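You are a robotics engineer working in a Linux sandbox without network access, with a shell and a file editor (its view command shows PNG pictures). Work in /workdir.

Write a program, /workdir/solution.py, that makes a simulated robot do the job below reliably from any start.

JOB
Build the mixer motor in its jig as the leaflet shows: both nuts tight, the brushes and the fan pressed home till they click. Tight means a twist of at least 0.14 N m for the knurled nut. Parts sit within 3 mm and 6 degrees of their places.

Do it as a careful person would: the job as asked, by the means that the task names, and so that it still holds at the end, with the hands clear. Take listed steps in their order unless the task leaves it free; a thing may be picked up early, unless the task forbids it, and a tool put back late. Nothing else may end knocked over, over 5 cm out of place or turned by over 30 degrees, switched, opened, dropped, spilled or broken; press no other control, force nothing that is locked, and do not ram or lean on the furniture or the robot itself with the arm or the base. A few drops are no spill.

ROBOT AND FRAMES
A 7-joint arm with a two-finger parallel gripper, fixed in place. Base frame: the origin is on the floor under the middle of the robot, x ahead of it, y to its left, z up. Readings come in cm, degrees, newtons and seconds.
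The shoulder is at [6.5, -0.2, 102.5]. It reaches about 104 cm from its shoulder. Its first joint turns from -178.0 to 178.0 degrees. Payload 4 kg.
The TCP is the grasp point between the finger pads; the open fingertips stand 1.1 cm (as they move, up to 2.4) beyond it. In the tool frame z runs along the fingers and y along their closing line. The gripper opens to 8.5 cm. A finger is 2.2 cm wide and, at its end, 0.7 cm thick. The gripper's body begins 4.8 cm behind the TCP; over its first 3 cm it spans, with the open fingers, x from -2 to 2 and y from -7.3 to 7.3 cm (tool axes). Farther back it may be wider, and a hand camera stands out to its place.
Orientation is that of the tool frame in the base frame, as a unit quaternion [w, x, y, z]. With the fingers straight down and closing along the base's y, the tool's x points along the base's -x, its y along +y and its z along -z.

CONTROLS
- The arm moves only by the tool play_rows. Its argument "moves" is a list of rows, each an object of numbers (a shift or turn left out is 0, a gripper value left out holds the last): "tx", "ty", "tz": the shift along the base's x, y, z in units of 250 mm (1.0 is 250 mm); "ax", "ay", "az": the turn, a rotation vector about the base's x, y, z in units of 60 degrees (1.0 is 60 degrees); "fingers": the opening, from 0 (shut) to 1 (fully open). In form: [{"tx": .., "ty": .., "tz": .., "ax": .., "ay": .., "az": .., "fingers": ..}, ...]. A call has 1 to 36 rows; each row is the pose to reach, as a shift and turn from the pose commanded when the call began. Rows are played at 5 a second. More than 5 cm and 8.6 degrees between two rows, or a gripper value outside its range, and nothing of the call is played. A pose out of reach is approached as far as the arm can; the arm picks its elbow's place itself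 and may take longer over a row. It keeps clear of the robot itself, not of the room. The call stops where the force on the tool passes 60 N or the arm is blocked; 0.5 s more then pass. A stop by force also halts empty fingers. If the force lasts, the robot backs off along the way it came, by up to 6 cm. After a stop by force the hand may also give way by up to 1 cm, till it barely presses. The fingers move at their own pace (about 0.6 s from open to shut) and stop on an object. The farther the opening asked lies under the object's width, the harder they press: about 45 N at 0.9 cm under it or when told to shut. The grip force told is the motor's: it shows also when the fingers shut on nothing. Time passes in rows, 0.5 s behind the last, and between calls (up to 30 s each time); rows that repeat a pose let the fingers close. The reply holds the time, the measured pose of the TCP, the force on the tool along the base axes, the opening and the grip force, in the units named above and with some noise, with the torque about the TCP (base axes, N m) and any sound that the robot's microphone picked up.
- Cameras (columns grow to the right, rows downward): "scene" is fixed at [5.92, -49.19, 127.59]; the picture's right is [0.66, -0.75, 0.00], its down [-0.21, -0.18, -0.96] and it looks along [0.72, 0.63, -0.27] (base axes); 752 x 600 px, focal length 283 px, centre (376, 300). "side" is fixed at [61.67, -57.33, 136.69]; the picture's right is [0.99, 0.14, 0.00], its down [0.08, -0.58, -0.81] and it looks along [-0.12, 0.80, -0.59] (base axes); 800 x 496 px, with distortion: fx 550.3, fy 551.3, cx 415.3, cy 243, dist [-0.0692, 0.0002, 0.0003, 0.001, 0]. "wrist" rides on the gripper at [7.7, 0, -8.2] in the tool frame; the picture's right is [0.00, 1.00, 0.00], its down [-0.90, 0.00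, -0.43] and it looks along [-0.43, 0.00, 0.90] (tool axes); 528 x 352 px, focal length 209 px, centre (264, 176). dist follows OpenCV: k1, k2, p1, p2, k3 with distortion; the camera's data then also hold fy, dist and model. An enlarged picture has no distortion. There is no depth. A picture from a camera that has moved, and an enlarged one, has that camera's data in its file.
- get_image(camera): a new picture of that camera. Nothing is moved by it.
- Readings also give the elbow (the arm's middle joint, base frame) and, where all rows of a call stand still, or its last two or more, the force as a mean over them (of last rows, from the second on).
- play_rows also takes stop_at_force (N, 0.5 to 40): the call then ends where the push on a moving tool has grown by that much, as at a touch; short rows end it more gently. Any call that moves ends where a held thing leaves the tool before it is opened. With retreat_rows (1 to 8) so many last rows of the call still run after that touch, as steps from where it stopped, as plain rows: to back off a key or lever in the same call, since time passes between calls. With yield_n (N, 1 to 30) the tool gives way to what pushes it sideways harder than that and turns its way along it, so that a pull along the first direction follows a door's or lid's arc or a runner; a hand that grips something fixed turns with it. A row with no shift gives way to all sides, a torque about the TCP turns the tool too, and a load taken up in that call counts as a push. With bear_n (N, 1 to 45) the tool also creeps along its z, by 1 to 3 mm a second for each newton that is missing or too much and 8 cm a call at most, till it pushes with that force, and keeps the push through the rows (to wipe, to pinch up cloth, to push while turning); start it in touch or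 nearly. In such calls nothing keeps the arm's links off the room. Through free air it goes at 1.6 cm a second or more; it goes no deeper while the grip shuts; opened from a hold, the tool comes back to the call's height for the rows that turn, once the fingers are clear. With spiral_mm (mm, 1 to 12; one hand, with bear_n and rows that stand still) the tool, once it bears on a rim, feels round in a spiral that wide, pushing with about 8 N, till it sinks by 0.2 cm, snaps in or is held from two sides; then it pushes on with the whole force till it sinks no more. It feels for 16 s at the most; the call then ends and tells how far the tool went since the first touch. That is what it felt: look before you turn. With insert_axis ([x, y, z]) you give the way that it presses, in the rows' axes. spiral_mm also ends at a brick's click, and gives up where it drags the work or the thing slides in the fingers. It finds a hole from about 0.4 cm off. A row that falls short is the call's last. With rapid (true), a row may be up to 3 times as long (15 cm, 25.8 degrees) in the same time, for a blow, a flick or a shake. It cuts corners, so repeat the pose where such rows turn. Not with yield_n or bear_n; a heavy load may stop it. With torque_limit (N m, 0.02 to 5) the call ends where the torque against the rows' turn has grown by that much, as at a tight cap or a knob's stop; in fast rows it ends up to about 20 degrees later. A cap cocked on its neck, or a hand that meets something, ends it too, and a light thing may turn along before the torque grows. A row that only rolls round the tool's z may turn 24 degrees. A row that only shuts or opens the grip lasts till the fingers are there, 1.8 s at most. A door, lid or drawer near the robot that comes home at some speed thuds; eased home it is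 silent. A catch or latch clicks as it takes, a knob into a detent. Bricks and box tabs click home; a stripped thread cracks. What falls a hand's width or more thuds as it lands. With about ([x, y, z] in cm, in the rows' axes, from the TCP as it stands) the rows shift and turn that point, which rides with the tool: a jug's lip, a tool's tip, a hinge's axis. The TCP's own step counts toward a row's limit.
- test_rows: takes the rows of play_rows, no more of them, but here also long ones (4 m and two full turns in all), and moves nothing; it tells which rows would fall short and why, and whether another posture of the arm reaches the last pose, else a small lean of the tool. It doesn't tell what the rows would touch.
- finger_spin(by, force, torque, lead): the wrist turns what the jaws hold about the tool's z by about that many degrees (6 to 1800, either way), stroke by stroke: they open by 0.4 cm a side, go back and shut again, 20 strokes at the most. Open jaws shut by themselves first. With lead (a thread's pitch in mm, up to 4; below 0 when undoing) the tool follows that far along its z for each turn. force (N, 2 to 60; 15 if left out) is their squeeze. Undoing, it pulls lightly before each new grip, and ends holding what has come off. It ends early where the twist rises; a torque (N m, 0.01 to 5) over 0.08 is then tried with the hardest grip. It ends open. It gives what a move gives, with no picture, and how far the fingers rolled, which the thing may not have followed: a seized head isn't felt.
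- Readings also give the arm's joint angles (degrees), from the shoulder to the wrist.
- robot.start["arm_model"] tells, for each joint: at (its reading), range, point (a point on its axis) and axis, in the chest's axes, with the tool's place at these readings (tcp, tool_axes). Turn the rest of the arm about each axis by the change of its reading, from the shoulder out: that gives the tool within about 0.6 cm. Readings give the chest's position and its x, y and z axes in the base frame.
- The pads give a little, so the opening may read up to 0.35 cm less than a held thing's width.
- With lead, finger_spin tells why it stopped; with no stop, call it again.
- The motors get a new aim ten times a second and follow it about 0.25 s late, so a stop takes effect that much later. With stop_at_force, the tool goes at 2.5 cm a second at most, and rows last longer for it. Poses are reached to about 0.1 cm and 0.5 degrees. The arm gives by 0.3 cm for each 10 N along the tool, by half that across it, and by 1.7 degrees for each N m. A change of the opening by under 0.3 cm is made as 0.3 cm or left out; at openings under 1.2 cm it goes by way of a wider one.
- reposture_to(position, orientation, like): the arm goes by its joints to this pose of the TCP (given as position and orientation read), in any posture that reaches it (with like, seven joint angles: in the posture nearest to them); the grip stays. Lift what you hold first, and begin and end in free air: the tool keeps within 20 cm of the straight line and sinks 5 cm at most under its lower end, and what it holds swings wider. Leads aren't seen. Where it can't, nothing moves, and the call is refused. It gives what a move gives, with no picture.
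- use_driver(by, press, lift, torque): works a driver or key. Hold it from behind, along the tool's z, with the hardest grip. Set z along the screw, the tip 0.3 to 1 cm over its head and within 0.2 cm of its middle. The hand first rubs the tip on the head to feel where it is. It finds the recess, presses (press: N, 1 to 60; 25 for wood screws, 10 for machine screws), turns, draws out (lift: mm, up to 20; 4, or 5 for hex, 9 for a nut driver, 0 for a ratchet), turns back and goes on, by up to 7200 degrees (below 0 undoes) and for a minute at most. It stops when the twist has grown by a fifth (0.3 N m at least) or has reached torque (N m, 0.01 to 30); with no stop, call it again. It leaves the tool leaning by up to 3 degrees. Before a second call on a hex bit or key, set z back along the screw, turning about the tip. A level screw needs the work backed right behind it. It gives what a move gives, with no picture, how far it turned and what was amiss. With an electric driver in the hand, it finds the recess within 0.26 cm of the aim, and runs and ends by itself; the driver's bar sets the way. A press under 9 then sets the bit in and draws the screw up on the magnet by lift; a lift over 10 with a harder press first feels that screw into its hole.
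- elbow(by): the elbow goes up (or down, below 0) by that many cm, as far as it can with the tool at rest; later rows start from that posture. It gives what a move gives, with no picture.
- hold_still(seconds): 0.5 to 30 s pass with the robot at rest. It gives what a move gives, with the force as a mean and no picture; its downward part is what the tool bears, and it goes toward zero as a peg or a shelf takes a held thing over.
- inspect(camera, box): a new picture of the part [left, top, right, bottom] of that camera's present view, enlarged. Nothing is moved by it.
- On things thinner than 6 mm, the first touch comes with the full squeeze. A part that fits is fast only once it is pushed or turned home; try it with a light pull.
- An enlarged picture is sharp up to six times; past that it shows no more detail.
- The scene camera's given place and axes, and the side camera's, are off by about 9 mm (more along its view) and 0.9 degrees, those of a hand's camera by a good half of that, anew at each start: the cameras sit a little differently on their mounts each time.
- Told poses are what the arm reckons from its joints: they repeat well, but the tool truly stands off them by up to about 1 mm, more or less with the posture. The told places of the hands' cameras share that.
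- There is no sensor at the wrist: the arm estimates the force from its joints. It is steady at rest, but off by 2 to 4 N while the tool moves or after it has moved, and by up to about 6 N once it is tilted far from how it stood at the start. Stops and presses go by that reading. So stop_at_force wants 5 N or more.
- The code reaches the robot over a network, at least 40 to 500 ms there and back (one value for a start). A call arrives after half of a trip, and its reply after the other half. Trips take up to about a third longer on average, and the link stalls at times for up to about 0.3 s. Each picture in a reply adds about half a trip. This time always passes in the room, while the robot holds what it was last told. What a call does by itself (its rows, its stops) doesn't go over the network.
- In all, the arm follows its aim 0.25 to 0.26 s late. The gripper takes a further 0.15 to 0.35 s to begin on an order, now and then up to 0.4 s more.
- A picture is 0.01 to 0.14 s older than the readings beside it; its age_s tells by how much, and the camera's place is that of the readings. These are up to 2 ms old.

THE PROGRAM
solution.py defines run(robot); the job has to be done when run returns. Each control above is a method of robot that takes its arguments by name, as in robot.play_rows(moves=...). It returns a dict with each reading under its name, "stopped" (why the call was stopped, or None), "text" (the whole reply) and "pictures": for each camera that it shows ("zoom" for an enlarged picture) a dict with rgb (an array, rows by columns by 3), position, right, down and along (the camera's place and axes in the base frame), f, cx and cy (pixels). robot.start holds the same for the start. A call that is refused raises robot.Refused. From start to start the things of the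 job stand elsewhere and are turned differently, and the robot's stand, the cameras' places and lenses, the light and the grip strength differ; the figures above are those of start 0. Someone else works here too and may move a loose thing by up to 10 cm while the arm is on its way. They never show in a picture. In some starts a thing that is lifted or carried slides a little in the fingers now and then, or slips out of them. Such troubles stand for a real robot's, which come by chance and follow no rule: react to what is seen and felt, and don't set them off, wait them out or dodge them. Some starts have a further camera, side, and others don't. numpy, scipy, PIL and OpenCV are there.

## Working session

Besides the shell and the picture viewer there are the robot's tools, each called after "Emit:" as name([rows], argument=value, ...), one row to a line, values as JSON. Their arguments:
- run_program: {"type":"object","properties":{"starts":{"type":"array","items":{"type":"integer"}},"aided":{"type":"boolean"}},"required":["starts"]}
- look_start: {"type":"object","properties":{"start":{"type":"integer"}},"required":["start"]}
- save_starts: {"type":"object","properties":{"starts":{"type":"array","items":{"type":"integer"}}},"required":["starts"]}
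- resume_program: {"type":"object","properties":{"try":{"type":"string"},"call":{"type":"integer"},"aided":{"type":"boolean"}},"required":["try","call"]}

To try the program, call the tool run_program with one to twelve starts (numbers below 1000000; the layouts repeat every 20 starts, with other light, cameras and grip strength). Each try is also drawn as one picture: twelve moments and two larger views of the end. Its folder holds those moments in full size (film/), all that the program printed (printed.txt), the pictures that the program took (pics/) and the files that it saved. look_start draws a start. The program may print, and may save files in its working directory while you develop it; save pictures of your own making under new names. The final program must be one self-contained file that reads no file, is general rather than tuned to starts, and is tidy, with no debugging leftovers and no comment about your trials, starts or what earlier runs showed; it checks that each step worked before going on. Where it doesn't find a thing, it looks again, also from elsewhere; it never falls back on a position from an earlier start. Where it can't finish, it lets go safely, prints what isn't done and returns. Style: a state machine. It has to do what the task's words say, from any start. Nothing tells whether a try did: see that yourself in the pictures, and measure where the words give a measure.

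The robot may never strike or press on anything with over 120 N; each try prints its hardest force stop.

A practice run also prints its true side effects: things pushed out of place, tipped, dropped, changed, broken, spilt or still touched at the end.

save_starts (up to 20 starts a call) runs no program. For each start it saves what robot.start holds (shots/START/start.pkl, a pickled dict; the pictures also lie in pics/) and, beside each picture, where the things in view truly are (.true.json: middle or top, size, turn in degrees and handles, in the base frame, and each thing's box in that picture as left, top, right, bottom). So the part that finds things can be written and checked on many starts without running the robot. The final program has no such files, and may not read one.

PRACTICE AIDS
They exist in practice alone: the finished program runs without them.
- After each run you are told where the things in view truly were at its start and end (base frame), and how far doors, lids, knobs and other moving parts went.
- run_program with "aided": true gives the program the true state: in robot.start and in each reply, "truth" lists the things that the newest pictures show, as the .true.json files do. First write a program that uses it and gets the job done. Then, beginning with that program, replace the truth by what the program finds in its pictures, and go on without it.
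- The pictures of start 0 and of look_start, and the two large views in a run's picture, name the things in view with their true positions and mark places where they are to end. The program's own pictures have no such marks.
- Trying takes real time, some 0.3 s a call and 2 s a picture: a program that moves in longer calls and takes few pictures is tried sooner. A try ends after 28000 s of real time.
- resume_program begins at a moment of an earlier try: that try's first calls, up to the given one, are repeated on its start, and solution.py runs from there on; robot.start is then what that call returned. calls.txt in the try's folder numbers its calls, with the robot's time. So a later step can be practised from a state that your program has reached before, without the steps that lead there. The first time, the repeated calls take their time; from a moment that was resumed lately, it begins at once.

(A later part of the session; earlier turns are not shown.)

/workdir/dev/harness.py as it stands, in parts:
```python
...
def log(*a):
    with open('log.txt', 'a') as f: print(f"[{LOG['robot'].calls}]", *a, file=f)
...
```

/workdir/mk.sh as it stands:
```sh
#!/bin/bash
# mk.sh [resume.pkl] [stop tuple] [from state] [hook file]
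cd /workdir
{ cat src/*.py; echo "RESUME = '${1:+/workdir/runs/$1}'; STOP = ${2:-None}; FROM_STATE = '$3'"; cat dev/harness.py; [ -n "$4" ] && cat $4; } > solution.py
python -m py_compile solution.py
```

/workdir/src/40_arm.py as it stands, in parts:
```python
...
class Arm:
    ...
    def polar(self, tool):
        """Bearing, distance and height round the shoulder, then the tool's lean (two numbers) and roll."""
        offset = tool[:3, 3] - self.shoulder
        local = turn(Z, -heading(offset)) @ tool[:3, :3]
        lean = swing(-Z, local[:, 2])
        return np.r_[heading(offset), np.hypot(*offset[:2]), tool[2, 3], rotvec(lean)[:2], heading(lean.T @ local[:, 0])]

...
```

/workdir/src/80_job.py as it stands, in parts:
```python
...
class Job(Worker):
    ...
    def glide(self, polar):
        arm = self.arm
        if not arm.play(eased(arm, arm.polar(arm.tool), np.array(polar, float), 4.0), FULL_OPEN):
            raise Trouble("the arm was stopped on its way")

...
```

```bash
cd /workdir && cat src/70_hand.py src/80_job.py
```

```text
# ---------------------------------------------------------------- the hand at work

class Worker:
    """Looking, carrying and gripping, with a record of the bench and of what the hand holds."""

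    def __init__(self, robot):
        self.arm, self.bench = Arm(robot), None
        self.held = self.grasp = self.hold = None

    def room(self, *ignored):
        load = carry(inv(self.hold), self.held.solid.skin[::2]) if self.held else None
        return Room(self.bench, self.held, *ignored, load=load)

    def travel(self, goal, opening=None):
        """Go there past everything. The fingers narrow at the start of the way, but widen at its end."""
        arm = self.arm
        narrow = opening is not None and opening < arm.opening
        path = route(arm, self.room(), goal, opening if narrow else arm.opening, 2.5 if self.held else 4.0)
        if not arm.play(path or [goal], opening if narrow else None):
            raise Trouble("the arm was stopped on its way")
        if apart(arm.tool, goal) > 1.0:
            arm.go(goal, 2.0)
        if apart(arm.tool, goal) > 1.0:
            raise Trouble("the arm fell short")
        if opening is not None and opening > arm.opening + 0.3:
            arm.set_fingers(opening)

    def settle(self, goal, within=0.03):
        """Correct the pose until the point `within` counts for is where it should be."""
        point = carry(inv(self.hold), (0, 0, 0)) if self.held else np.zeros(3)
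        for _ in range(3):
            if np.linalg.norm(carry(goal, point) - carry(self.arm.tool, point)) < within and apart(goal, self.arm.tool) < 2 * within:
                break
            self.arm.go(goal, 0.5)

    # -- looking

    def viewpoints(self, point, distance):
        """Poses from which the hand camera has this point before it, clear of the fingers."""
        arm = self.arm
        bearing = arm.polar(pose(point))[0]
        ray = unit(arm.eye.mount[:3, :3] @ (0, -0.1, 1))
        for lean in (0, -15, -30, -45, 15):
            for roll in range(-140, 141, 35):
                rotation = arm.from_polar([bearing, 1, 0, 0, lean, roll])[:3, :3]
                yield pose(point - rotation @ (arm.eye.mount[:3, 3] + ray * distance), rotation), abs(lean) / 60

    def view_of(self, thing, earlier=(), shown=None):
        """Go where the thing shows well, from a new side, and take its picture."""
        arm, room, shown = self.arm, self.room(), shown or thing.solid
        edges = shown.contours(carry(inv(thing.pose), thing.centre + 30 * Z))[:, :3]
        points = carry(thing.pose, edges)
        middle, size = (points.min(0) + points.max(0)) / 2, np.linalg.norm(np.ptp(points, axis=0)) / 2
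        screens, ranked = self.bench.screens(middle, thing), []
        for extra in (0, 4, 8, 14):
            for tool, cost in self.viewpoints(middle, 15 + 1.3 * size + extra):
                sight = carry(tool, arm.eye.mount[:3, 3]) - middle
                cost += extra / 10 + strain(arm, tool) + apart(tool, arm.tool) / 60 + abs(arm.polar(tool)[5] - arm.polar(arm.tool)[5]) / 250
                cost += sum(max(0, 42 - between(sight, view.camera[:3, 3] - middle)) / 14 for view in earlier)
                cost += max(0, between(sight, Z) - 35) / 15
                ranked.append((cost, tool))
        best_cost, best = math.inf, None
        for cost, tool in sorted(ranked, key=lambda pair: pair[0]):
            if cost < best_cost and room.gap(tool, FULL_OPEN) > 2.5:
                hidden = np.zeros(len(points[::8]), bool)
                for solid, at in screens:
                    hidden |= solid.hides(carry(inv(at), points[::8] + 0.1 * Z), carry(inv(at) @ tool, arm.eye.mount[:3, 3]))
                if cost + 4 * hidden.mean() < best_cost:
                    best_cost, best = cost + 4 * hidden.mean(), tool
        if best is None:
            raise Trouble(f"no place from which to see the {thing.kind}")
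        self.travel(best, FULL_OPEN)
        return arm.look_at(points, 2.0)

    # -- gripping

    def take(self, thing, grasp, views):
        """Pick the thing up, after a last look at it from close by."""
        arm, opening = self.arm, open_wide(grasp.grip)
        self.travel(thing.pose @ grasp.hold @ shift(z=-4.5), opening)
        view = arm.look_at(thing.skin[::10], 0.8)
        screens = self.bench.screens(thing.centre, thing)
        placed, share = refine(thing.solid, thing.pose, [view], (0.15, 0.15, 0.02, 0.2, 0.2, 0.5), 0.3, screens)
        note("pre-grasp", thing, placed, share, [view])
        if share < 0.35:
            raise Trouble(f"the {thing.kind} is no longer there")
        thing.pose = placed
        goal = thing.pose @ grasp.hold
        if not arm.go(goal @ shift(z=-0.0), 0.4, stop_at_force=7):
            arm.go(arm.tool @ shift(z=-4), 1.0)
            raise Trouble(f"the fingers met something at the {thing.kind}")
        self.settle(goal, 0.06)
        arm.set_fingers(max(0.0, grasp.grip.width - SQUEEZE.get(thing.kind, 1.0)))
        note("closed", width=arm.opening, want=grasp.grip.width, force=arm.force, err=arm.tool[:3, 3] - goal[:3, 3])
        if not -0.5 < arm.opening - grasp.grip.width < 0.25:
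            arm.set_fingers(opening)
            arm.go(arm.tool @ shift(z=-4), 1.0)
            raise Trouble(f"the fingers missed the {thing.kind}")
        hold = inv(thing.pose) @ arm.tool
        hold = hold @ shift(y=carry(inv(hold), (*grasp.grip.at, grasp.grip.z1))[1])
        self.held, self.grasp, self.hold = thing, grasp, hold
        self.check_hold((0.08, 0.08, 0.015), 0.3)
        arm.go(shift(z=4) @ arm.tool, 0.7)

    def check_hold(self, slide=(0.03, 0.03, 0.3), tilt=2.0, view=None):
        """See how the thing lies in the fingers. `slide` is how far it may have moved along x, y and z."""
        arm, thing, grip = self.arm, self.held, self.grasp.grip
        view = view or arm.look_at(carry(arm.tool @ inv(self.hold), thing.solid.skin[::10]), 0.8)
        guess = view.tool @ inv(self.hold)
        pivot, axes = carry(guess, (*grip.at, (grip.z0 + grip.z1) / 2)), view.tool[:3, :3]

        def placing(x):
            return pose(pivot) @ twist(np.r_[x[:3], axes[:, :2] @ x[3:5] + guess[:3, 2] * x[5]]) @ pose(-pivot) @ guess

        screens = self.bench.screens(pivot, thing)
        x, share = align([(view, thing.solid, placing, screens)], (*slide, 0.4, tilt, 1.0), 0.3)
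        note("in hand", thing, placing(x), share, [view], x=x)
        self.hold = inv(placing(x)) @ view.tool
        thing.pose = placing(x)
        return share

    def let_go(self):
        arm, thing = self.arm, self.held
        thing.pose = arm.tool @ inv(self.hold)
        arm.set_fingers(min(FULL_OPEN, self.grasp.grip.width + 0.8))
        self.held = self.grasp = self.hold = None


SQUEEZE = {"air baffle": 0.6, "fan": 0.9}


# ---------------------------------------------------------------- the state machine

PECKS = [(0.11, angle) for angle in (0, 180, 60, 240, 120, 300)] + [(0.22, angle) for angle in range(0, 360, 40)]
BRUSH_TRIES = [(0, 0), (0, 0.14), (0, -0.14), (0.13, 0.05), (-0.13, 0.05), (0, 0.28), (0, -0.26),
               (0.13, 0.2), (-0.13, 0.2), (0.13, -0.12), (-0.13, -0.12), (0.25, 0.05), (-0.25, 0.05)]
CIRCLES = [(radius, angle) for radius in (0.1, 0.2) for angle in range(0, 360, 45)]


class Job(Worker):
    def __init__(self, robot):
        super().__init__(robot)
        self.jig = self.part = self.views = self.placing = None
        self.done = []

    @property
    def step(self):
        return STEPS[len(self.done)]

    @property
    def frame(self):
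        """The motor's frame: that of the lower bracket, once it stands in the jig."""
        return self.done[0].pose if self.done else self.jig.pose @ shift(z=1.0)

    def glide(self, polar):
        arm = self.arm
        if not arm.play(eased(arm, arm.polar(arm.tool), np.array(polar, float), 4.0), FULL_OPEN):
            raise Trouble("the arm was stopped on its way")

    def survey(self):
        arm, views = self.arm, []
        level = arm.shoulder[2] + 4.5
        bearings = []
        for bearing in range(104, -40, -18):
            self.glide([bearing, 44, level, 0, -8, 0])
            views.append(arm.look([132, 12, 396, 188]))
            surveyed(self)
            if blue_mask(views[-1].rgb)[:120, 130:400].mean() > 0.1:
                bearings.append(bearing)
        for bearing in np.arange(min(bearings), max(bearings) + 6, 13):
            self.glide([bearing, 62, level, 0, -18, 0])
            views.append(arm.look([132, 0, 396, 176]))
            surveyed(self)
        self.views = views
        jig = find_jig(views, table_height(views))
        self.jig = Thing("jig", jig)
        return "calibrate"

    def calibrate(self):
        arm, views = self.arm, []
        bearing, top = arm.polar(self.jig.pose)[0], self.jig.pose[:3, 3] + 1.8 * Z
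        for roll, lean, height in ((-120, (0, 0), 22), (-120, (0, 0), 36), (0, (0, 0), 36), (0, (0, 0), 22),
                                   (0, (30, 0), 21), (0, (-30, 0), 21), (0, (0, -28), 21), (120, (0, 0), 22)):
            rotation = arm.from_polar([bearing, 1, 0, *lean, roll])[:3, :3]
            self.glide(arm.polar(pose(top + rotation[:, 2] * height / rotation[2, 2], rotation)))
            views.append(arm.look_at(self.jig.skin[::20], 2.0))
        self.jig.pose, misfit = calibrate(arm.eye, views, self.jig.pose)
        self.jig.fitted = True
        self.bench = Bench(self.jig.pose[2, 3])
        self.bench.things = [self.jig] + census(self)
        note("calibrated", jig=self.jig.pose[:3, 3], misfit=misfit)
        return "locate"

    def locate(self):
        loose = [thing for thing in self.bench.all(self.step.kind) if not thing.fitted]
        thing = self.part = min(loose, key=lambda thing: np.linalg.norm(thing.centre - self.jig.centre))
        self.views = [self.view_of(thing)]
        self.views.append(self.view_of(thing, self.views))
        screens = self.bench.screens(thing.centre, thing)
        placed, score = search(thing.solid, thing.pose, self.views, 0.6, 0.1, (0,), 0.0, screens)
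        placed, share = refine(thing.solid, placed, self.views, (0.3, 0.3, 0.003, 0.02, 0.02, 3), 0.3, screens)
        note("located", thing, placed, share, self.views, score=score)
        thing.pose = placed
        return "pick"

    def pick(self):
        cost, grasp = grasp_for_step(self.arm, self.room(self.part), self.part, self.step, self.frame)
        if grasp is None:
            raise Trouble("no grasp")
        note("grasp", cost=cost, pitch=grasp.pitch, hold=grasp.hold[:3, 3], polar=self.arm.polar(self.part.pose @ grasp.hold))
        self.take(self.part, grasp, self.views)
        return "bring"

    def goal(self, short):
        """The tool's pose with the part this far short of home."""
        return self.bias @ self.frame @ pose(-self.step.way * short) @ self.placing.home @ self.hold

    @property
    def way(self):
        return self.frame[:3, :3] @ self.step.way

    def shortfall(self):
        point = carry(inv(self.hold), (0, 0, 0))
        return float((carry(self.goal(0), point) - carry(self.arm.tool, point)) @ self.way)

    def bring(self):
        arm, step = self.arm, self.step
        self.check_hold()
        self.bias, arm.heard = np.eye(4), []
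        self.placing = best_placing(arm, self.room(), step, self.frame, self.hold, self.grasp.grip.width)
        if self.placing.home is None:
            raise Trouble("no placing")
        note("placing", cost=self.placing.cost, drop=self.placing.drop, polar=arm.polar(self.goal(0)))
        self.travel(self.goal(step.lead + step.hover))
        return "insert"

    def anchor(self, view, point, reach=9.0, kinds=None):
        """How the motor's parts round this point stand off their recorded places, as this view has them."""
        def moved(x):
            return pose(point) @ twist(x) @ pose(-point)

        sights = []
        for thing in [self.jig] + self.done:
            if kinds is None or thing.kind in kinds:
                near = thing.solid.within(lambda p, q=carry(inv(thing.pose), point): np.linalg.norm(p - q, axis=1) < reach)
                sights.append((view, near, lambda x, at=thing.pose: moved(x) @ at, self.bench.screens(point, thing)))
        x, share = align(sights, (0.1, 0.1, 0.04, 0.05, 0.05, 0.3), 0.35)
        note("anchor", x=x, share=share, show=([view], [(s[1], s[2](x)) for s in sights]))
        return moved(x)

    def aim(self):
        """Look at the part and its place together, and line them up."""
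        arm, step = self.arm, self.step
        self.check_hold()
        entry = carry(self.frame @ self.placing.home, (0, 0, 0)) - self.way * step.lead
        around = entry + step.guide[0] * np.array([(a, b, 0) for a in (-0.6, 0.6) for b in (-0.6, 0.6)] + [(0, 0, -0.8)])
        self.bias = self.anchor(arm.look_at(around, 0.5), entry, *step.guide)
        self.line_up()

    def line_up(self):
        """Creep up to the entry, correcting as the part comes on."""
        arm, step, errs = self.arm, self.step, []
        for gap in (0.9, 0.5, 0.35, 0.25, 0.2, 0.2):
            arm.go(self.goal(step.lead + gap), 0.4 if gap > 0.6 else 0.2)
            off = carry(arm.tool @ inv(self.hold), (0, 0, 0)) - carry(self.goal(step.lead + gap) @ inv(self.hold), (0, 0, 0))
            errs.append(np.linalg.norm(np.cross(off, self.way)))
            if gap < 0.4 and errs[-1] < 0.04:
                break
        note("aimed", errs=errs)

    def feed(self, short, pace, force=7):
        """Go on until the part is this far short of home, or is really held up."""
        arm = self.arm
        for _ in range(8):
            before = self.shortfall()
            if arm.go(self.goal(short), pace, stop_at_force=force):
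                return True
            if before - self.shortfall() < 0.07:
                break
        return False

    def work_in(self, end, enough):
        """Feed the part on to `end`. Held up with more than `enough` to go, try a little to each side."""
        arm, tries, centre, deepest = self.arm, 0, self.bias, self.shortfall()
        side = unit(np.cross(self.way, self.frame[:3, 0]))
        while tries <= len(PECKS):
            first = max(end, self.shortfall() - 0.9)
            if self.feed(first, 0.1) and (first == end or self.feed(end, 0.3)) or self.shortfall() < enough:
                return True
            short = self.shortfall()
            note("held up", short=short, force=arm.force, tries=tries)
            if short < deepest - 0.6:
                tries, centre, deepest = 0, self.bias, short
            arm.go(self.goal(short + 0.4), 0.2)
            radius, angle = PECKS[tries % len(PECKS)]
            self.bias, tries = pose(turn(self.way, angle) @ side * radius) @ centre, tries + 1
            arm.go(self.goal(short + 0.3), 0.1)
        return False

    def insert(self):
        arm, step = self.arm, self.step
        self.aim()
        if step.kind == "brush":
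            return "plug"
        drop = self.placing.drop
        if not self.work_in(drop if drop > 0.4 else -0.4, max(drop, step.tight) + 0.25):
            raise Trouble("stuck")
        note("inserted", short=self.shortfall(), force=arm.force, off=arm.tool[:3, 3] - self.goal(0)[:3, 3], sound=heard(arm.text))
        if step.kind in ("nut", "fan"):
            return step.kind
        if step.kind == "bearing":
            self.press(self.goal(0), 12)
            return "seat"
        return "release"

    def press(self, home, most, slack=None):
        """Push toward this pose of the tool, on its line, till a click is heard or the force is `most`; then ease off.

        Held up by more than `slack`, the tool feels round in a small circle. Returns whether it clicked.
        """
        arm, way, side = self.arm, self.way, unit(np.cross(self.way, self.frame[:3, 0]))
        arm.aim, start, rest = arm.tool, arm.tool, arm.force
        offsets, offset, sliding = iter(CIRCLES), np.zeros(3), False
        for _ in range(70):
            error = home[:3, 3] + offset - arm.tool[:3, 3]
            ahead, lacking = error @ way, most - (rest - arm.force) @ way
            note("push", short=ahead, off=error - way * ahead, force=arm.force, sound=heard(arm.text))
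            if heard(arm.text) or ahead < -0.45:
                break
            if lacking < 1.5:
                radius, angle = next(offsets, (None, None))
                if slack is None or ahead < slack or radius is None:
                    break
                error = error - offset
                offset = turn(way, angle) @ side * radius
                error = error + offset
            stride = np.clip(lacking / 20, -0.1, 0.55 if sliding and ahead > 1.1 else 0.25)
            before = arm.tool[:3, 3]
            arm.push(way * stride + 0.8 * (error - way * ahead), 0.2)
            sliding = (arm.tool[:3, 3] - before) @ way > 0.6 * stride > 0
        clicked = bool(heard(arm.text))
        eased_off = pose(way * ((arm.tool[:3, 3] - start[:3, 3]) @ way) + offset) @ start
        arm.play(arm.line(arm.aim, eased_off, 0.4), base=arm.aim)
        return clicked

    def seat(self):
        """Let the bearing go and press it home with the fingertips."""
        arm, thing = self.arm, self.held
        short = self.shortfall()
        self.let_go()
        thing.pose = self.frame @ self.placing.home
        arm.go(shift(z=1.3) @ arm.tool, 0.4)
        opening = 1.1 if len(self.done) > 4 else 0.5
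        arm.set_fingers(opening)
        edge = -1.1 if self.arm.tool[2, 0] > 0.2 else 0
        rotation = arm.tool[:3, :3]
        goal = pose(carry(self.bias @ thing.pose, (0, 0, 0.7)) - rotation @ (edge, 0, tip_reach(opening)), rotation)
        arm.go(shift(z=short + 0.5) @ goal, 0.3)
        arm.go(shift(z=short + 0.3) @ goal, 0.1)
        arm.go(shift(z=-0.2) @ goal, 0.1, stop_at_force=6)
        self.press(goal, 42, 0.15)
        note("seated", off=arm.tool[:3, 3] - goal[:3, 3])
        arm.go(shift(z=4) @ arm.tool, 0.8)
        return "verify"

    def nut(self):
        arm = self.arm
        for _ in range(4):
            arm.read(arm.robot.finger_spin(by=900, force=15, torque=0.25, lead=1.0))
            note("spun", short=self.shortfall(), width=arm.opening, text=arm.text[-260:])
            if arm.stopped:
                break
        arm.aim = arm.tool
        return "release"

    def give(self):
        """How far the top of the motor has given way to the part."""
        top = self.done[7]
        view = self.arm.look_at(top.skin[::10], 1.0)
        shifts = np.arange(-0.6, 1.2, 0.04)
        scores = sweep(top.solid, self.bias @ top.pose, shifts[:, None] * self.way, [view], 0.08, self.bench.screens(top.centre, top))
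        note("give", shift=shifts[scores.argmax()], score=scores.max(), show=([view], [(top.solid, pose(shifts[scores.argmax()] * self.way) @ self.bias @ top.pose)]))
        return shifts[scores.argmax()]

    def plug(self):
        """Slide a brush part way into its holder. A miss is seen, not felt: the motor tips that easily."""
        arm, step, centre = self.arm, self.step, self.bias
        across = np.cross(Z, self.way)
        for aside, up in BRUSH_TRIES:
            if aside or up:
                self.bias = pose(across * aside + Z * up) @ centre
                self.line_up()
            arm.push(self.way * (self.shortfall() - step.lead + 0.55), 0.09)
            if self.shortfall() + self.give() < step.lead - 0.22:
                break
            arm.push(-self.way * 0.85, 0.15)
            if self.give() < -0.15:
                break
        else:
            raise Trouble("the brush finds no way in")
        for reach in (0.15, 0.25, 0.35):
            arm.push(self.way * (self.shortfall() - 0.8), 0.09)
            if self.shortfall() + self.give() < 0.97:
                break
            wiggle = [pose(d * reach * k) @ arm.aim for d in (Z, across, Z) for k in (0.5, 1, 0.5, 0, -0.5, -1, -0.5, 0)]
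            arm.play(wiggle, base=arm.aim)
        thing, short = self.held, self.shortfall()
        self.let_go()
        thing.pose = pose(-self.way * short) @ self.frame @ self.placing.home
        arm.go(shift(z=4) @ arm.tool, 0.5)
        return "pinch"

    def pinch(self):
        """Squeeze a brush home: one finger on its cap, the other behind the upper bracket."""
        arm, brush, top = self.arm, self.part, self.done[7]
        home = self.frame @ self.placing.home
        width = 6.76
        poses = [home @ shift(3.2) @ spin(Z, -12 * side) @ pose((-1.41, -2.15 * side, 0.4), tool_down(yaw))
                 for side in (1, -1) for yaw in (90, -90)]
        tips = min(poses, key=lambda tool: strain(arm, tool @ shift(z=-2)))
        self.travel(tips @ shift(z=-7.5), FULL_OPEN)
        view = arm.look_at(np.vstack([top.skin[::10], brush.skin[::10]]), 0.8)
        bias = self.anchor(view, top.centre, 6.0, ("upper bracket",))
        shorts, screens = np.arange(-0.1, 1.5, 0.04), self.bench.screens(brush.centre, brush)
        found = []
        for sag in (0, 3, 6, 9, 12):
            placed = bias @ home @ shift(1.2, 0, 0.7) @ spin(Y, -sag) @ shift(-1.2, 0, -0.7)
            scores = sweep(brush.solid, placed, -shorts[:, None] * self.way, [view], 0.08, screens)
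            found.append((scores.max(), shorts[scores.argmax()], 2.9 * math.tan(math.radians(sag)), placed))
        score, short, sag, placed = max(found, key=lambda f: f[0])
        note("brush stands", short=short, sag=sag, score=[f[0] for f in found], show=([view], [(brush.solid, pose(-self.way * short) @ placed)]))

        def hand(left, opening, rise):
            """The pose with the outer finger on the cap of a brush that is `left` short of home."""
            return pose(Z * rise - self.way * (left + (width - opening) / 2)) @ bias @ tips @ shift(z=-tip_reach(opening))

        start = hand((short + FULL_OPEN - width) / 2, FULL_OPEN, -sag / 2)
        arm.go(shift(z=2.4) @ start, 0.6)
        arm.go(shift(z=2.0) @ start, 0.2)
        if not arm.go(start, 0.2, stop_at_force=7):
            note("pinch stopped", off=arm.tool[:3, 3] - start[:3, 3], force=arm.force)
        if sag > 0.2:
            arm.go(hand(short - 0.2, FULL_OPEN, -sag / 2), 0.1)
            arm.go(hand(short - 0.45, FULL_OPEN, sag / 2), 0.08)
            short -= 0.3
        last = -1.1
        for left in np.arange(short + 0.1, -1.2, -0.36):
            opening = width + max(left, 0)
            arm.play([hand(max(left, 0), opening, sag / 2)] * 2, width + left, base=arm.aim)
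            note("push", left=left, width=arm.opening, force=arm.force, torque=arm.torque, sound=arm.heard)
            if left < last:
                break
            if "snap" in arm.heard:
                last = max(last, min(left, -0.1))
        arm.play([hand(0.8, FULL_OPEN, sag / 2)], FULL_OPEN, base=arm.aim)
        brush.pose = home
        arm.go(shift(z=5) @ arm.tool, 0.6)
        return "verify"

    def fan(self):
        self.press(self.goal(0), 30)
        return "release"

    def release(self):
        arm, thing = self.arm, self.held
        self.let_go()
        thing.pose = self.frame @ self.placing.home
        arm.go(shift(z=4) @ arm.tool, 0.8)
        return "verify"

    def verify(self):
        thing = self.part
        views = [self.view_of(thing)]
        views.append(self.view_of(thing, views))
        for view in views:
            view.tool = inv(self.anchor(view, thing.pose[:3, 3])) @ view.tool
        placed, share = refine(thing.solid, thing.pose, views, (0.1, 0.1, 0.2, 3, 3, 2), 0.4, self.bench.screens(thing.centre, thing))
        note("verified", thing, placed, share, views, local=(inv(self.frame) @ placed)[:3, 3], tilt=between(placed[:3, 2], Z))
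        thing.pose, share = refine(thing.solid, thing.pose, views, (0.1, 0.1, 0.002, 0.02, 0.02, 1), 0.3, self.bench.screens(thing.centre, thing))
        thing.fitted = True
        self.done.append(thing)
        return "locate" if len(self.done) < len(STEPS) else None
```

```bash
cd /workdir && cat dev/harness.py dev/tools.py dev/h_data.py dev/t_census.py dev/par.sh lg; ls dev runs | head -100
```

```text
# ======== development harness
import pickle, sys, types, time, traceback, os
LOG = {'n': 0, 'file': None, 'robot': None, 'truth': {}}
def fmt(v):
    if isinstance(v, (np.ndarray, list, tuple)) and len(v) and not isinstance(v[0], str): return np.array2string(np.asarray(v, float), precision=2, suppress_small=True).replace('\n', '')
    return f'{v:.2f}' if isinstance(v, float) else str(v)
def log(*a):
    with open('log.txt', 'a') as f: print(f"[{LOG['robot'].calls}]", *a, file=f)
def note(what, thing=None, placed=None, share=None, views=(), show=None, **kw):
    s = what
    if thing is not None:
        s += f' {thing.kind} share {share:.2f} at {fmt(carry(placed, thing.solid.middle))} moved {fmt(carry(placed, thing.solid.middle) - thing.centre)} rot {fmt(rotvec(placed @ inv(thing.pose)))}'
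        show = (views, [(thing.solid, placed)])
        if what in ('verified', 'located'):
            LOG['robot'].hold_still(seconds=0.5)
            T = [t for t in LOG['truth'].values() if NAMES.get(t['name']) == thing.kind]
            if T: t = min(T, key=lambda t: math.dist(t['centre'], carry(placed, thing.solid.middle))); s += f" TRUE {t['centre']} tilt {t['tilt']}"
    elif share is not None: kw['share'] = share
    if show:
        ims = []
        for v in show[0]:
            im = np.ascontiguousarray(v.rgb.copy())
            for solid, at in show[1]:
                job = LOG['job']
                others = job.bench.screens(at[:3, 3], thing) if job.bench else []
                others = [(a, b) for a, b in others if not (a.prisms is solid.prisms and apart(b, at) < 1)]
                e = v.visible(solid, at, others)
                for u, w in v.project(carry(at, e[:, :3])): cv2.circle(im, (int(u * 16), int(w * 16)), 12, (0, 255, 0), -1, cv2.LINE_AA, 4)
            ims.append(im)
        name = f"n{LOG['robot'].calls:04d}_{what.replace(' ', '')}.jpg"
        cv2.imwrite(name, np.hstack(ims)[..., ::-1])
    if what == 'push' and LOG.get('watch'):
        LOG['truth'].clear(); LOG['robot'].hold_still(seconds=0.5); kw['T'] = str([true(k) for k in LOG['watch']])
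    log(s, ' '.join(f'{k}={fmt(v)}' for k, v in kw.items()))
class Counting:
    def __init__(self, robot, calls=0): self._r, self.calls, self.start, self.Refused = robot, calls, robot.start, robot.Refused
    def __getattr__(self, name):
        f = getattr(self._r, name)
        def call(**kw):
            r = f(**kw); self.calls += 1
            if r.get('stopped') and 'stop_at_force' not in kw: log('STOP', name, r['stopped'])
            if 'heard' in r['text']: log('HEARD', heard(r['text']))
            for t in r.get('truth', []) or []:
                for k in [k for k in LOG['truth'] if k[0] == t['name'] and math.dist(k[1], t['centre']) < 1]: del LOG['truth'][k]
                LOG['truth'][t['name'], tuple(t['centre'])] = t
            return r
        return call
def heard(text): return [l for l in text.split('\n') if any(k in l for k in ('sound', 'click', 'thud', 'heard'))]
def surveyed(job): job.arm.read(job.arm.robot.hold_still(seconds=0.5))
NAMES = {"lower bracket": "lower bracket", "sealed bearing": "bearing", "mixer armature": "armature", "air baffle": "air baffle", "field coil": "field coil", "upper bracket": "upper bracket", "spacer sleeve": "sleeve", "knurled nut": "nut", "carbon brush": "brush", "cooling fan": "fan", "drilled block": "block", "parts board": "board", "leaflet": "leaflet"}
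def from_truth(t):
    kind = NAMES.get(t['name'])
    if not kind: return None
    R = turn(Z, t['yaw']); c = np.array(t['centre'], float)
    if kind == 'leaflet': return Thing(kind, pose(np.r_[c[:2], 72] - R @ Y * 9.65, R @ turn(X, 62.5)))
    if kind == 'brush': R = turn(Z, t['yaw'] + 90)
    elif t['tilt'] > 5: R = R @ turn(X, t['tilt'])
    return Thing(kind, pose(c - R @ SOLIDS[kind].middle, R))
def truth_census(job): return [x for x in map(from_truth, LOG['truth'].values()) if x]
if 'census' not in globals(): census = truth_census
class P(pickle.Pickler):
    def persistent_id(self, o):
        if isinstance(o, Counting): return 'robot'
        if isinstance(o, type) and o.__name__ in globals() and globals()[o.__name__] is o and o.__module__ == Thing.__module__: return 'class ' + o.__name__
        if isinstance(o, Solid) : return 'solid ' + [k for k, v in SOLIDS.items() if v.prisms is o.prisms][0]
class U(pickle.Unpickler):
    def persistent_load(self, i):
        return LOG['robot'] if i == 'robot' else globals()[i[6:]] if i.startswith('class') else SOLIDS[i[6:]]
View.__getstate__ = lambda self: {**self.__dict__, 'blurred': {}, 'fields': {}}
def run(robot):
    LOG['robot'] = r = Counting(robot)
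    if RESUME:
        job, state, r.calls = U(open(RESUME, 'rb')).load()
        state = FROM_STATE or state
    else: job, state = Job(r), 'survey'
    LOG['job'] = job; t0 = time.time()
    try:
        if 'hook' in globals(): state = hook(job, state)
        while state:
            log('==', state, STEPS[min(len(job.done), 13)].title, f't={time.time() - t0:.0f}')
            with open(f's{r.calls:04d}_{len(job.done)}_{state}.pkl', 'wb') as f: P(f).dump((job, state, r.calls))
            if STOP and (len(job.done), state) == STOP: break
            state = job.advance(state) if hasattr(job, 'advance') else getattr(job, state)()
    except Exception:
        log(traceback.format_exc()[-900:])
    print('done', len(job.done), state)
def side(job, point, name, half=3.0, cam='side'):
    p = pickle.load(open(f'/workdir/shots/{START}/start.pkl', 'rb'))['pictures'][cam]
    q = carry(inv(camera_pose(p)), point); u, v = q[:2] / q[2] * p['f'] + (p['cx'], p['cy']); h = max(half * p['f'] / q[2], 40)
    z = LOG['robot'].inspect(camera=cam, box=[int(u - 1.6 * h), int(v - h), int(u + 1.6 * h), int(v + h)])['pictures']['zoom']
    cv2.imwrite(name + '.jpg', z['rgb'][..., ::-1])
def true(kind): return [(t['centre'], t['tilt']) for t in LOG['truth'].values() if NAMES.get(t['name']) == kind]
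START = 0
import sys, pickle, glob, json
sys.path.insert(0,'/workdir/dev')
_src=''.join(open(f).read() for f in sorted(glob.glob('/workdir/src/*.py')))
exec(compile(_src,'all_src','exec'),globals())
np.set_printoptions(precision=3,suppress=True,linewidth=200)
M0=pose([7.557,-0.03,-8.234],np.array([[0,1,0],[-0.90265,0,-0.43037],[-0.43037,0,0.90265]]).T)
class E:
    mount=M0.copy(); doubt=0.6
def campose(z):
    return pose(z['position'],Rotation.from_matrix(np.column_stack([z['right'],z['down'],z['along']])).as_matrix())
def mkview(z,eye=E): return View(z,campose(z)@inv(M0),z.get('w',8.5),eye)
def rectify(v,frame,half,res=0.02,grid=1.0):
    hx,hy=half
    xs=np.arange(-hx,hx,res); ys=np.arange(hy,-hy,-res)
    P=np.stack(np.meshgrid(xs,ys,[0.]),-1)[:,:,0]
    px=v.project(carry(frame,P)).astype(np.float32)
    im=cv2.remap(v.rgb,px[...,0],px[...,1],cv2.INTER_CUBIC)
    if grid:
        o=im.copy()
        for g in np.arange(-20,20,grid):
            c=(255,0,0) if abs(g)<1e-6 else (0,255,0)
            cv2.line(o,(int(round((g+hx)/res)),0),(int(round((g+hx)/res)),5000),c,1); cv2.line(o,(0,int(round((hy-g)/res))),(5000,int(round((hy-g)/res))),c,1)
        im=cv2.addWeighted(im,0.7,o,0.3,0)
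    return im
def overlay(v,items,sc=1.0,others=(),crop=False):
    im=cv2.resize(v.rgb,None,fx=sc,fy=sc,interpolation=cv2.INTER_CUBIC)
    for solid,at in items:
        e=v.visible(solid,at,others)
        for u,w in (v.project(carry(at,e[:,:3]))+0.5)*sc-0.5:
            cv2.circle(im,(int(u*16),int(w*16)),10,(0,255,0),-1,cv2.LINE_AA,4)
    return im
def sheet(ims,cols,out='/tmp/m1.png'):
    h=max(i.shape[0] for i in ims); w=max(i.shape[1] for i in ims)
    ims=[np.pad(i,((0,h-i.shape[0]),(0,w-i.shape[1]),(0,0))) for i in ims]
    while len(ims)%cols: ims.append(np.zeros_like(ims[0]))
    cv2.imwrite(out,np.vstack([np.hstack(ims[i:i+cols]) for i in range(0,len(ims),cols)])[...,::-1])
def loop_report(solid,pairs,spread=0.04):
    """per rim: outward and height correction from (view,pose) pairs"""
    for k,prism in enumerate(solid.prisms):
        for t,z in ((0,prism.z0),(1,prism.z1)):
            p,n=prism.outline(0.02); tree=cKDTree(np.c_[p+n*prism.flare*t,np.full(len(p),z)])
            trs=[]
            for v,at in pairs:
                e=v.visible(solid,at); d,i=tree.query(e[:,:3]); m=(d<0.015)&(abs(e[:,5])<0.1)
                if m.sum()<5: continue
                e=e[m]; nn=np.c_[n[i[m]],np.zeros(m.sum())]
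                tc=inv(v.camera)@at; tr=Trace(v,e,tc,0.2)
                J=[]
                for dd in (nn,np.tile(Z,(len(nn),1))):
                    J.append(((v.pixels(carry(tc,e[:,:3]+1e-3*dd))-tr.origin)*tr.normal).sum(1)/1e-3)
                trs.append((tr,np.stack(J,1)))
            if not trs: continue
            x=np.zeros(2)
            for sp in (spread,spread,spread,spread*.6,spread*.6,0.015,0.015,0.015):
                A=np.eye(2)*0.3; b=-0.3*x; W=[]
                for tr,J in trs:
                    g,w=tr.match(J@x,sp); Jc=J/tr.scale; A=A+Jc.T@(Jc*w[:,None]); b=b+Jc.T@(g*w); W.append(w)
                x=x+np.linalg.solve(A,b)
            W=np.concatenate(W); size=2*(prism.half+prism.flare*t)
            if W.mean()>0.15: print(f'  {k} {"cut" if prism.cut else "add"} at {prism.at} size {size} -> {size+2*x[0]}  z {z:.2f} -> {z+x[1]:.3f}  n={len(W)} w={W.mean():.2f}')
def load_state(path):
    class U(pickle.Unpickler):
        def persistent_load(self, i):
            return None if i == 'robot' else globals()[i[6:]] if i.startswith('class') else SOLIDS[i[6:]]
    return U(open(path if path.startswith('/') else '/workdir/runs/'+path,'rb')).load()[0]
NAMES = {"lower bracket": "lower bracket", "sealed bearing": "bearing", "mixer armature": "armature", "air baffle": "air baffle", "field coil": "field coil", "upper bracket": "upper bracket", "spacer sleeve": "sleeve", "knurled nut": "nut", "carbon brush": "brush", "cooling fan": "fan", "drilled block": "block", "parts board": "board", "leaflet": "leaflet"}
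def note(*a,**k): pass
def from_truth(t):
    kind = NAMES.get(t['name'])
    if not kind: return None
    R = turn(Z, t['yaw']); c = np.array(t['centre'], float)
    if kind == 'leaflet': return Thing(kind, pose(np.r_[c[:2], 72] - R @ Y * 9.65, R @ turn(X, 62.5)))
    if kind == 'brush': R = turn(Z, t['yaw'] + 90)
    elif t['tilt'] > 5: R = R @ turn(X, t['tilt'])
    th=Thing(kind, pose(c - R @ SOLIDS[kind].middle, R)); th.tilt=t['tilt']
    return th
def load_data(path):
    d=pickle.load(open(path+'/data.pkl','rb')); eye=Eye(d['told']); eye.mount=d['mount']; eye.doubt=0.25
    def mk(z): return View(dict(z,rgb=cv2.imdecode(z['png'],1)),z['tool'],z['w'],eye)
    d['eye']=eye; d['survey']=[mk(z) for z in d['survey']]; d['mk']=mk
    d['things']=[x for x in map(from_truth,d.get('truth2',d['truth'])) if x]
    return d
def hook(job, state):
    def dump(v): return dict(png=cv2.imencode('.png', v.rgb)[1], f=v.f, cx=v.centre[0] + 0.5, cy=v.centre[1] + 0.5, tool=v.tool, w=v.opening)
    t0 = time.time(); arm = job.arm
    job.survey(); out = dict(survey=[dump(v) for v in job.views], told=arm.eye.told, shoulder=arm.shoulder, start=job.arm.robot.start['position'])
    job.calibrate(); out.update(mount=arm.eye.mount, jig=job.jig.pose, truth=list(LOG['truth'].values()), close=[])
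    log('cal', time.time() - t0)
    pickle.dump(out, open('data.pkl', 'wb'))
    for thing in sorted([t for t in job.bench.things if t.kind not in ('jig', 'board', 'leaflet', 'block')], key=lambda t: -arm.polar(pose(t.centre))[0]):
        try:
            views = [job.view_of(thing)]; views.append(job.view_of(thing, views))
            out['close'].append((thing.kind, thing.pose, [dump(v) for v in views]))
        except Trouble as e: log(thing.kind, e)
    out['truth2'] = list(LOG['truth'].values())
    pickle.dump(out, open('data.pkl', 'wb')); log('end', time.time() - t0)
exec(open('/workdir/dev/tools.py').read())
import os,time
V=int(os.environ.get('V',0))
for p in sys.argv[1:]:
    if not os.path.exists(p+'/data.pkl'): continue
    d=load_data(p); views=d['survey']; d['eye'].table=table_colour([v.rgb for v in views]); t0=time.time()
    def near(th,kind=True):
        T=[t for t in d['things'] if t.kind==th.kind or not kind]
        return min(T,key=lambda t:np.linalg.norm(t.centre-th.centre)) if T else th
    def err(th,kind=True): return np.linalg.norm(near(th,kind).centre-th.centre)
    rows=[]; last={}
    def note(what,*a,found=(),kinds=(),**k):
        last.update(k)
        for kind in kinds:
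            F=[f for f in found if f[1].kind==kind]; good={}
            for s,t in F:
                if err(t)<1.2: good.setdefault(id(near(t)),s)
            bad=[s for s,t in F if err(t,False)>=1.2]
            rows.append(f"{kind[:3]} {'/'.join(f'{g*100:.0f}' for g in good.values()) or '-'}|{100*max(bad or [0]):.0f}")
    bench=Bench(d['jig'][2,3]); jig=Thing('jig',d['jig']); bench.things=[jig]
    chart=Chart(bench,views,jig.centre,62)
    bench.outline=table_outline(chart); leaf=find_leaflet(Chart(bench,views,jig.centre,70,0.8),d['shoulder']); bench.things+=leaf
    new=leaf+census(chart,[k for k,v in KINDS.items() for _ in range(v.count)])
    miss=[t.kind for t in d['things'] if not any(n.kind==t.kind and np.linalg.norm(n.centre-t.centre)<(1.2 if t.kind!='leaflet' else 2.5) for n in new)]
    print(p[-2:],f'{time.time()-t0:.0f}s',' '.join(rows),'MISS',miss,flush=True)
    rows=[]; t0=time.time()
    for kind,at,zs in d['close']:
        c=carry(at,SOLIDS[kind].middle); T=[t for t in new if t.kind==kind and np.linalg.norm(t.centre-c)<4]
        if not T: continue
        th=min(T,key=lambda t:np.linalg.norm(t.centre-c)); vs=[d['mk'](z) for z in zs]
        th.pose,share,flat=fit_closely(bench,th,vs); tr=near(th); tilt=between(th.pose[:3,2],Z)+(90 if kind=='brush' else 0)
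        dt=abs(tilt-tr.tilt); dt=min(dt,abs(180-tilt-tr.tilt)) if kind in('sleeve','brush') else dt
        odd=err(th)>0.3 or dt>2.5 or not flat or share<0.42
        rows.append(f"{kind[:3]}{100*share:.0f}"+(f"(e{err(th):.1f} t{tilt:.0f}/{tr.tilt} off{last['off']:.2f} {'flat' if flat else 'ODD'})" if odd else ''))
        if odd: cv2.imwrite(f'/tmp/odd_{p[-2:]}_{kind[:4]}{c[0]:.0f}.png',cv2.resize(np.hstack([overlay(v,[(th.solid,th.pose)],others=bench.screens(th.centre,th)) for v in vs]),None,fx=.5,fy=.5,interpolation=cv2.INTER_AREA)[...,::-1])
    print(p[-2:],f'   {time.time()-t0:.0f}s',' '.join(rows),flush=True)
#!/bin/bash
# par.sh script args... : split args over two processes
s=$1; shift; export OMP_NUM_THREADS=1 OPENBLAS_NUM_THREADS=1
printf '%s\n' "$@" | xargs -P 2 -n $(( ($# + 1) / 2 )) python $s | sort -s -k1,1
#!/bin/bash
# lg run [grep -v pattern]
d=$(ls -d /workdir/runs/$1* | head -1); grep -v "${2:-^$}" $d/log.txt | grep -v '^\[[0-9]*\] == \(pick\|bring\|insert\|release\|verify\)' | cut -c1-${3:-210}
dev:
base.py
e1.py
h_data.py
h_map.py
h_measure.py
h_t.py
harness.py
mont.py
par.sh
sub.py
t_census.py
tools.py

runs:
002_start0
003_start0
004_start0
005_start0
006_start0
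007_start0
008_start0
008_start3
008_start6
008_start9
009_start0
010_start0
011_start0
012_start0
013_start0
014_start0
015_start0
016_start0
017_start0
018_start0
019_start0
020_start0
021_start0
022_start0
023_start0
024_start0
025_start0
026_start0
027_start0
028_start0
029_start0
030_start0
031_start0
032_start0
033_start0
034_start0
035_start0
036_start0
037_start20
037_start21
037_start22
037_start23
037_start24
037_start25
037_start26
037_start27
037_start28
037_start29
```

View /workdir/start0/pics/000_side.png

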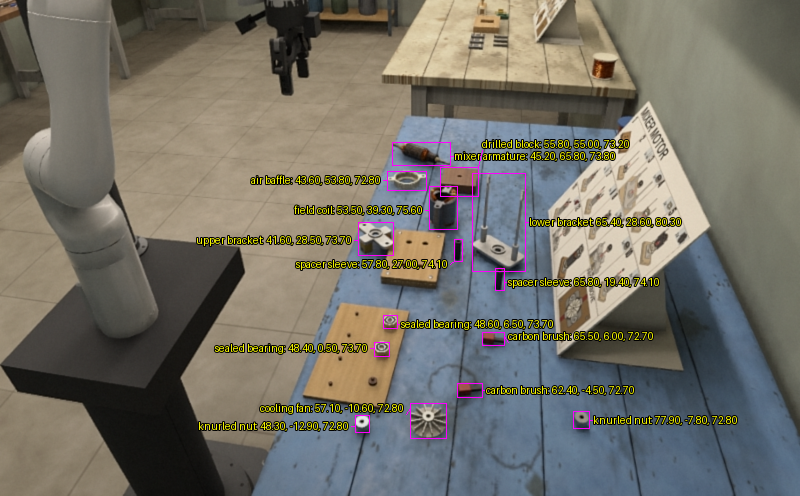

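```bash
cd /workdir && head -c 2500 truth_all.txt; echo; ls shots; ls runs/037_start22; cat runs/037_start22/log.txt | tail -12; cat runs/037_start22/calls.txt | head
```

```text
0 [25.29, 38.34, 101.41] [0.0, -0.001, 1.0, 0.0] [0.01, 0.01, 102.47] [62.9, 18.2, -0.3, 90.4, 0.1, 71.4, 116.9] {'scene': (283, (600, 752), [6.0, -49.0, 128.0], False), 'wrist': (209, (352, 528), [18.0, 38.0, 110.0], False), 'side': (550, (496, 800), [62.0, -57.0, 137.0], True)}
     air baffle [43.6, 53.8, 72.8] [9.2, 6.1, 1.7] 18.0 0 [72.0, 73.7] 
     carbon brush [62.4, -4.5, 72.7] [1.4, 1.4, 3.4] -75.0 90 [72.0, 73.4] 
     carbon brush [65.5, 6.0, 72.7] [1.4, 1.4, 3.4] -93.0 90 [72.0, 73.4] 
     cooling fan [57.1, -10.6, 72.8] [5.0, 5.0, 1.6] 50.0 0 [72.0, 73.6] 
     drilled block [55.8, 55.0, 73.2] [8.0, 8.0, 2.4] -90.0 0 [72.0, 74.4] 
     field coil [53.5, 39.3, 75.6] [9.2, 5.5, 7.2] -100.0 0 [72.0, 79.2] 
     knurled nut [48.3, -12.9, 72.8] [2.0, 2.0, 1.6] 24.0 0 [72.0, 73.6] 
     knurled nut [77.9, -7.8, 72.8] [2.0, 2.0, 1.6] -47.0 0 [72.0, 73.6] 
     lower bracket [65.4, 28.6, 80.3] [9.6, 5.0, 16.7] -40.0 0 [72.0, 88.7] 
     mixer armature [45.2, 65.8, 73.8] [3.6, 3.6, 17.7] 61.0 90 [72.0, 75.6] 
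     sealed bearing [48.4, 0.5, 73.7] [2.2, 2.2, 0.7] -92.0 0 [73.4, 74.1] 
     sealed bearing [48.6, 6.5, 73.7] [2.2, 2.2, 0.7] -92.0 0 [73.4, 74.1] 
     spacer sleeve [57.8, 27.0, 74.1] [1.2, 1.2, 4.2] -179.0 0 [72.0, 76.2] 
     spacer sleeve [65.8, 19.4, 74.1] [1.2, 1.2, 4.2] -167.0 0 [72.0, 76.2] 
     upper bracket [41.6, 28.5, 73.7] [9.4, 6.4, 3.5] -44.0 0 [72.0, 75.5] 
1 [16.13, 43.07, 104.96] [0.0, 0.0, 1.0, 0.0] [-0.01, 0.0, 102.48] [73.5, 18.8, -4.4, 83.1, 1.5, 78.2, 102.1] {'scene': (824, (600, 752), [50.0, -57.0, 137.0], False), 'wrist': (209, (352, 528), [9.0, 43.0, 113.0], False), 'side': (653, (496, 800), [39.0, -43.0, 205.0], True)}
     air baffle [2.7, 63.8, 72.8] [9.2, 6.1, 1.7] -28.0 0 [72.0, 73.7] 
     carbon brush [60.2, 29.2, 72.7] [1.4, 1.4, 3.4] -71.0 90 [72.0, 73.4] 
     carbon brush [68.8, 29.4, 72.7] [1.4, 1.4, 3.4] -70.0 90 [72.0, 73.4] 
     cooling fan [53.3, 47.0, 72.8] [5.0, 5.0, 1.6] 13.0 0 [72.0, 73.6] 
     drilled block [18.2, 67.7, 73.2] [8.0, 8.0, 2.4] -45.0 0 [72.0, 74.4] 
     field coil [17.5, 49.1, 75.6] [9.2, 5.5, 7.2] 8.0 0 [72.0, 79.2] 
     knurled nut [51.1, 33.7, 72.8] [2.0, 2.0, 1.6] 4.0 0 [72.0, 73.6] 
     knurled nut [60.7, 36.2, 72.8] [2.0, 2.0, 1.6] 57.0 0 [72.0, 73.6] 
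     lower bracket [32.9, 61.8, 80.3] [9.6, 5.0, 16.7] -40.0 0 [72.0, 88.7] 
     mixer armature [5.2, 72.6, 73.8] [3.6, 3.6, 17.7] 47.0 90 [72.0, 75.6] 
     sealed bearing [47.8, 29.2, 73.7] [2.2, 2.2, 0.7] -48.0 0 [73
0
1
10
11
12
13
14
15
16
17
18
19
2
3
4
5
6
7
8
9
calls.txt
film
film.png
log.txt
pics
printed.txt
solution.py
    if 'hook' in globals(): state = hook(job, state)
                                    ~~~~^^^^^^^^^^^^
  File "solution.py", line 1621, in hook
    job.survey(); out = dict(survey=[dump(v) for v in job.views], told=arm.eye.told, shoulder=arm.shoulder, start=job.arm.robot.start['position'])
    ~~~~~~~~~~^^
  File "solution.py", line 1206, in survey
    self.glide([bearing, 44, level, 0, -8, 0])
    ~~~~~~~~~~^^^^^^^^^^^^^^^^^^^^^^^^^^^^^^^^
  File "solution.py", line 1199, in glide
    raise Trouble("the arm was stopped on its way")
<run_path>.Trouble: the arm was stopped on its way

1 2.1 s play_rows
```

```bash
cd /workdir && cat > dev/h_t.py <<'E'
def hook(job, state):
    arm = job.arm
    log(arm.polar(arm.tool), arm.joints, arm.tool[:3,3])
    try: job.glide([104, 44, arm.shoulder[2] + 4.5, 0, -8, 0])
    except Trouble: log(arm.text[:700])
    log(arm.polar(arm.tool), arm.joints)
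E
./mk.sh "" None "" dev/h_t.py; grep -E '^[0-9]+ ' truth_all.txt | cut -c1-150
```

```text
0 [25.29, 38.34, 101.41] [0.0, -0.001, 1.0, 0.0] [0.01, 0.01, 102.47] [62.9, 18.2, -0.3, 90.4, 0.1, 71.4, 116.9] {'scene': (283, (600, 752), [6.0, -49
1 [16.13, 43.07, 104.96] [0.0, 0.0, 1.0, 0.0] [-0.01, 0.0, 102.48] [73.5, 18.8, -4.4, 83.1, 1.5, 78.2, 102.1] {'scene': (824, (600, 752), [50.0, -57.0
2 [48.05, 25.39, 96.71] [0.0, -0.001, 1.0, 0.0] [0.01, -0.01, 102.48] [15.8, 30.7, -24.5, 83.1, 13.1, 69.0, 138.1] {'scene': (328, (600, 752), [6.0, 6
3 [16.95, 46.19, 99.24] [0.0, -0.001, 1.0, 0.001] [0.01, -0.01, 102.48] [74.6, 25.0, -2.8, 84.4, 1.3, 70.5, 102.5] {'scene': (369, (600, 752), [40.0, 
4 [2.47, 45.93, 103.89] [0.0, 0.0, 1.0, 0.0] [-0.0, -0.01, 102.47] [93.4, 21.5, -1.1, 81.0, 0.4, 77.5, 85.4] {'scene': (824, (600, 752), [79.0, -17.0,
5 [35.14, 26.74, 106.78] [0.0, -0.001, 1.0, 0.0] [-0.0, -0.01, 102.47] [36.4, 12.2, -7.6, 88.7, 1.7, 79.2, 136.0] {'scene': (824, (600, 752), [6.0, -1
6 [54.34, 6.96, 96.61] [0.0, 0.0, 1.0, 0.0] [0.01, 0.0, 102.49] [-24.9, 41.2, -60.5, 83.1, 36.2, 76.6, 142.2] {'scene': (266, (600, 752), [40.0, 64.0,
7 [47.38, 26.67, 105.79] [0.0, 0.0, 1.0, 0.0] [0.02, -0.0, 102.49] [22.1, 26.6, -17.7, 71.1, 7.9, 83.5, 141.1] {'scene': (785, (600, 752), [85.0, 2.0,
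8 [16.26, 38.67, 97.97] [0.0, -0.001, 1.0, 0.0] [-0.0, 0.0, 102.48] [72.2, 16.5, -3.5, 99.9, 1.1, 63.7, 104.0] {'scene': (812, (600, 752), [60.0, -57.
9 [7.96, 45.27, 105.46] [0.0, 0.0, 1.0, 0.0] [0.03, 0.0, 102.48] [87.7, 20.0, 0.5, 80.3, -0.2, 79.7, 92.8] {'scene': (824, (600, 752), [33.0, -35.0, 2
10 [24.03, 39.22, 101.66] [0.0, 0.0, 1.0, 0.0] [-0.01, -0.0, 102.48] [64.7, 18.4, -0.6, 89.7, 0.2, 71.9, 114.7] {'scene': (696, (600, 752), [110.0, -8
11 [13.82, 39.57, 97.75] [-0.001, 0.0, 1.0, 0.001] [-0.0, 0.0, 102.5] [77.3, 16.9, -1.6, 99.7, 0.4, 63.4, 101.0] {'scene': (824, (600, 752), [-8.0, -9
12 [26.22, 37.77, 97.17] [0.0, 0.001, 1.0, 0.0] [-0.01, 0.01, 102.5] [61.2, 20.3, -0.6, 95.8, 0.3, 63.9, 118.0] {'scene': (680, (600, 752), [96.0, -11
13 [12.55, 44.01, 95.96] [0.0, 0.0, 1.0, 0.0] [0.0, -0.01, 102.48] [80.2, 23.1, -1.7, 93.9, 0.7, 62.9, 97.9] {'scene': (824, (600, 752), [36.0, -40.0,
14 [46.24, 22.01, 102.66] [0.0, 0.0, 1.0, 0.0] [-0.01, -0.01, 102.49] [5.8, 25.5, -35.1, 82.3, 14.7, 76.8, 138.3] {'scene': (824, (600, 752), [54.0, -
15 [7.99, 45.31, 98.79] [0.0, 0.0, 1.0, 0.001] [-0.01, 0.0, 102.49] [83.3, 22.8, -5.8, 89.0, 2.4, 68.3, 90.5] {'scene': (684, (600, 752), [78.0, -21.0
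16 [12.38, 44.31, 106.18] [0.001, 0.0, 1.0, 0.001] [-0.01, 0.01, 102.48] [80.8, 19.1, -1.3, 80.3, 0.5, 80.6, 97.9] {'scene': (824, (600, 752), [65.0, 
17 [32.17, 35.36, 97.34] [0.0, 0.0, 1.0, 0.0] [-0.0, -0.0, 102.47] [48.9, 21.9, -6.2, 93.2, 2.6, 65.0, 124.2] {'scene': (313, (600, 752), [22.0, 65.0,
18 [7.76, 45.38, 106.28] [0.0, 0.0, 1.0, 0.0] [-0.01, -0.0, 102.49] [88.9, 19.9, 1.9, 78.9, -0.7, 81.2, 93.0] {'scene': (700, (600, 752), [73.0, -43.0
19 [21.07, 40.86, 98.62] [0.001, 0.0, 1.0, 0.001] [0.01, -0.01, 102.48] [66.2, 20.5, -4.7, 92.7, 1.8, 66.8, 108.7] {'scene': (824, (600, 752), [24.0, 
```

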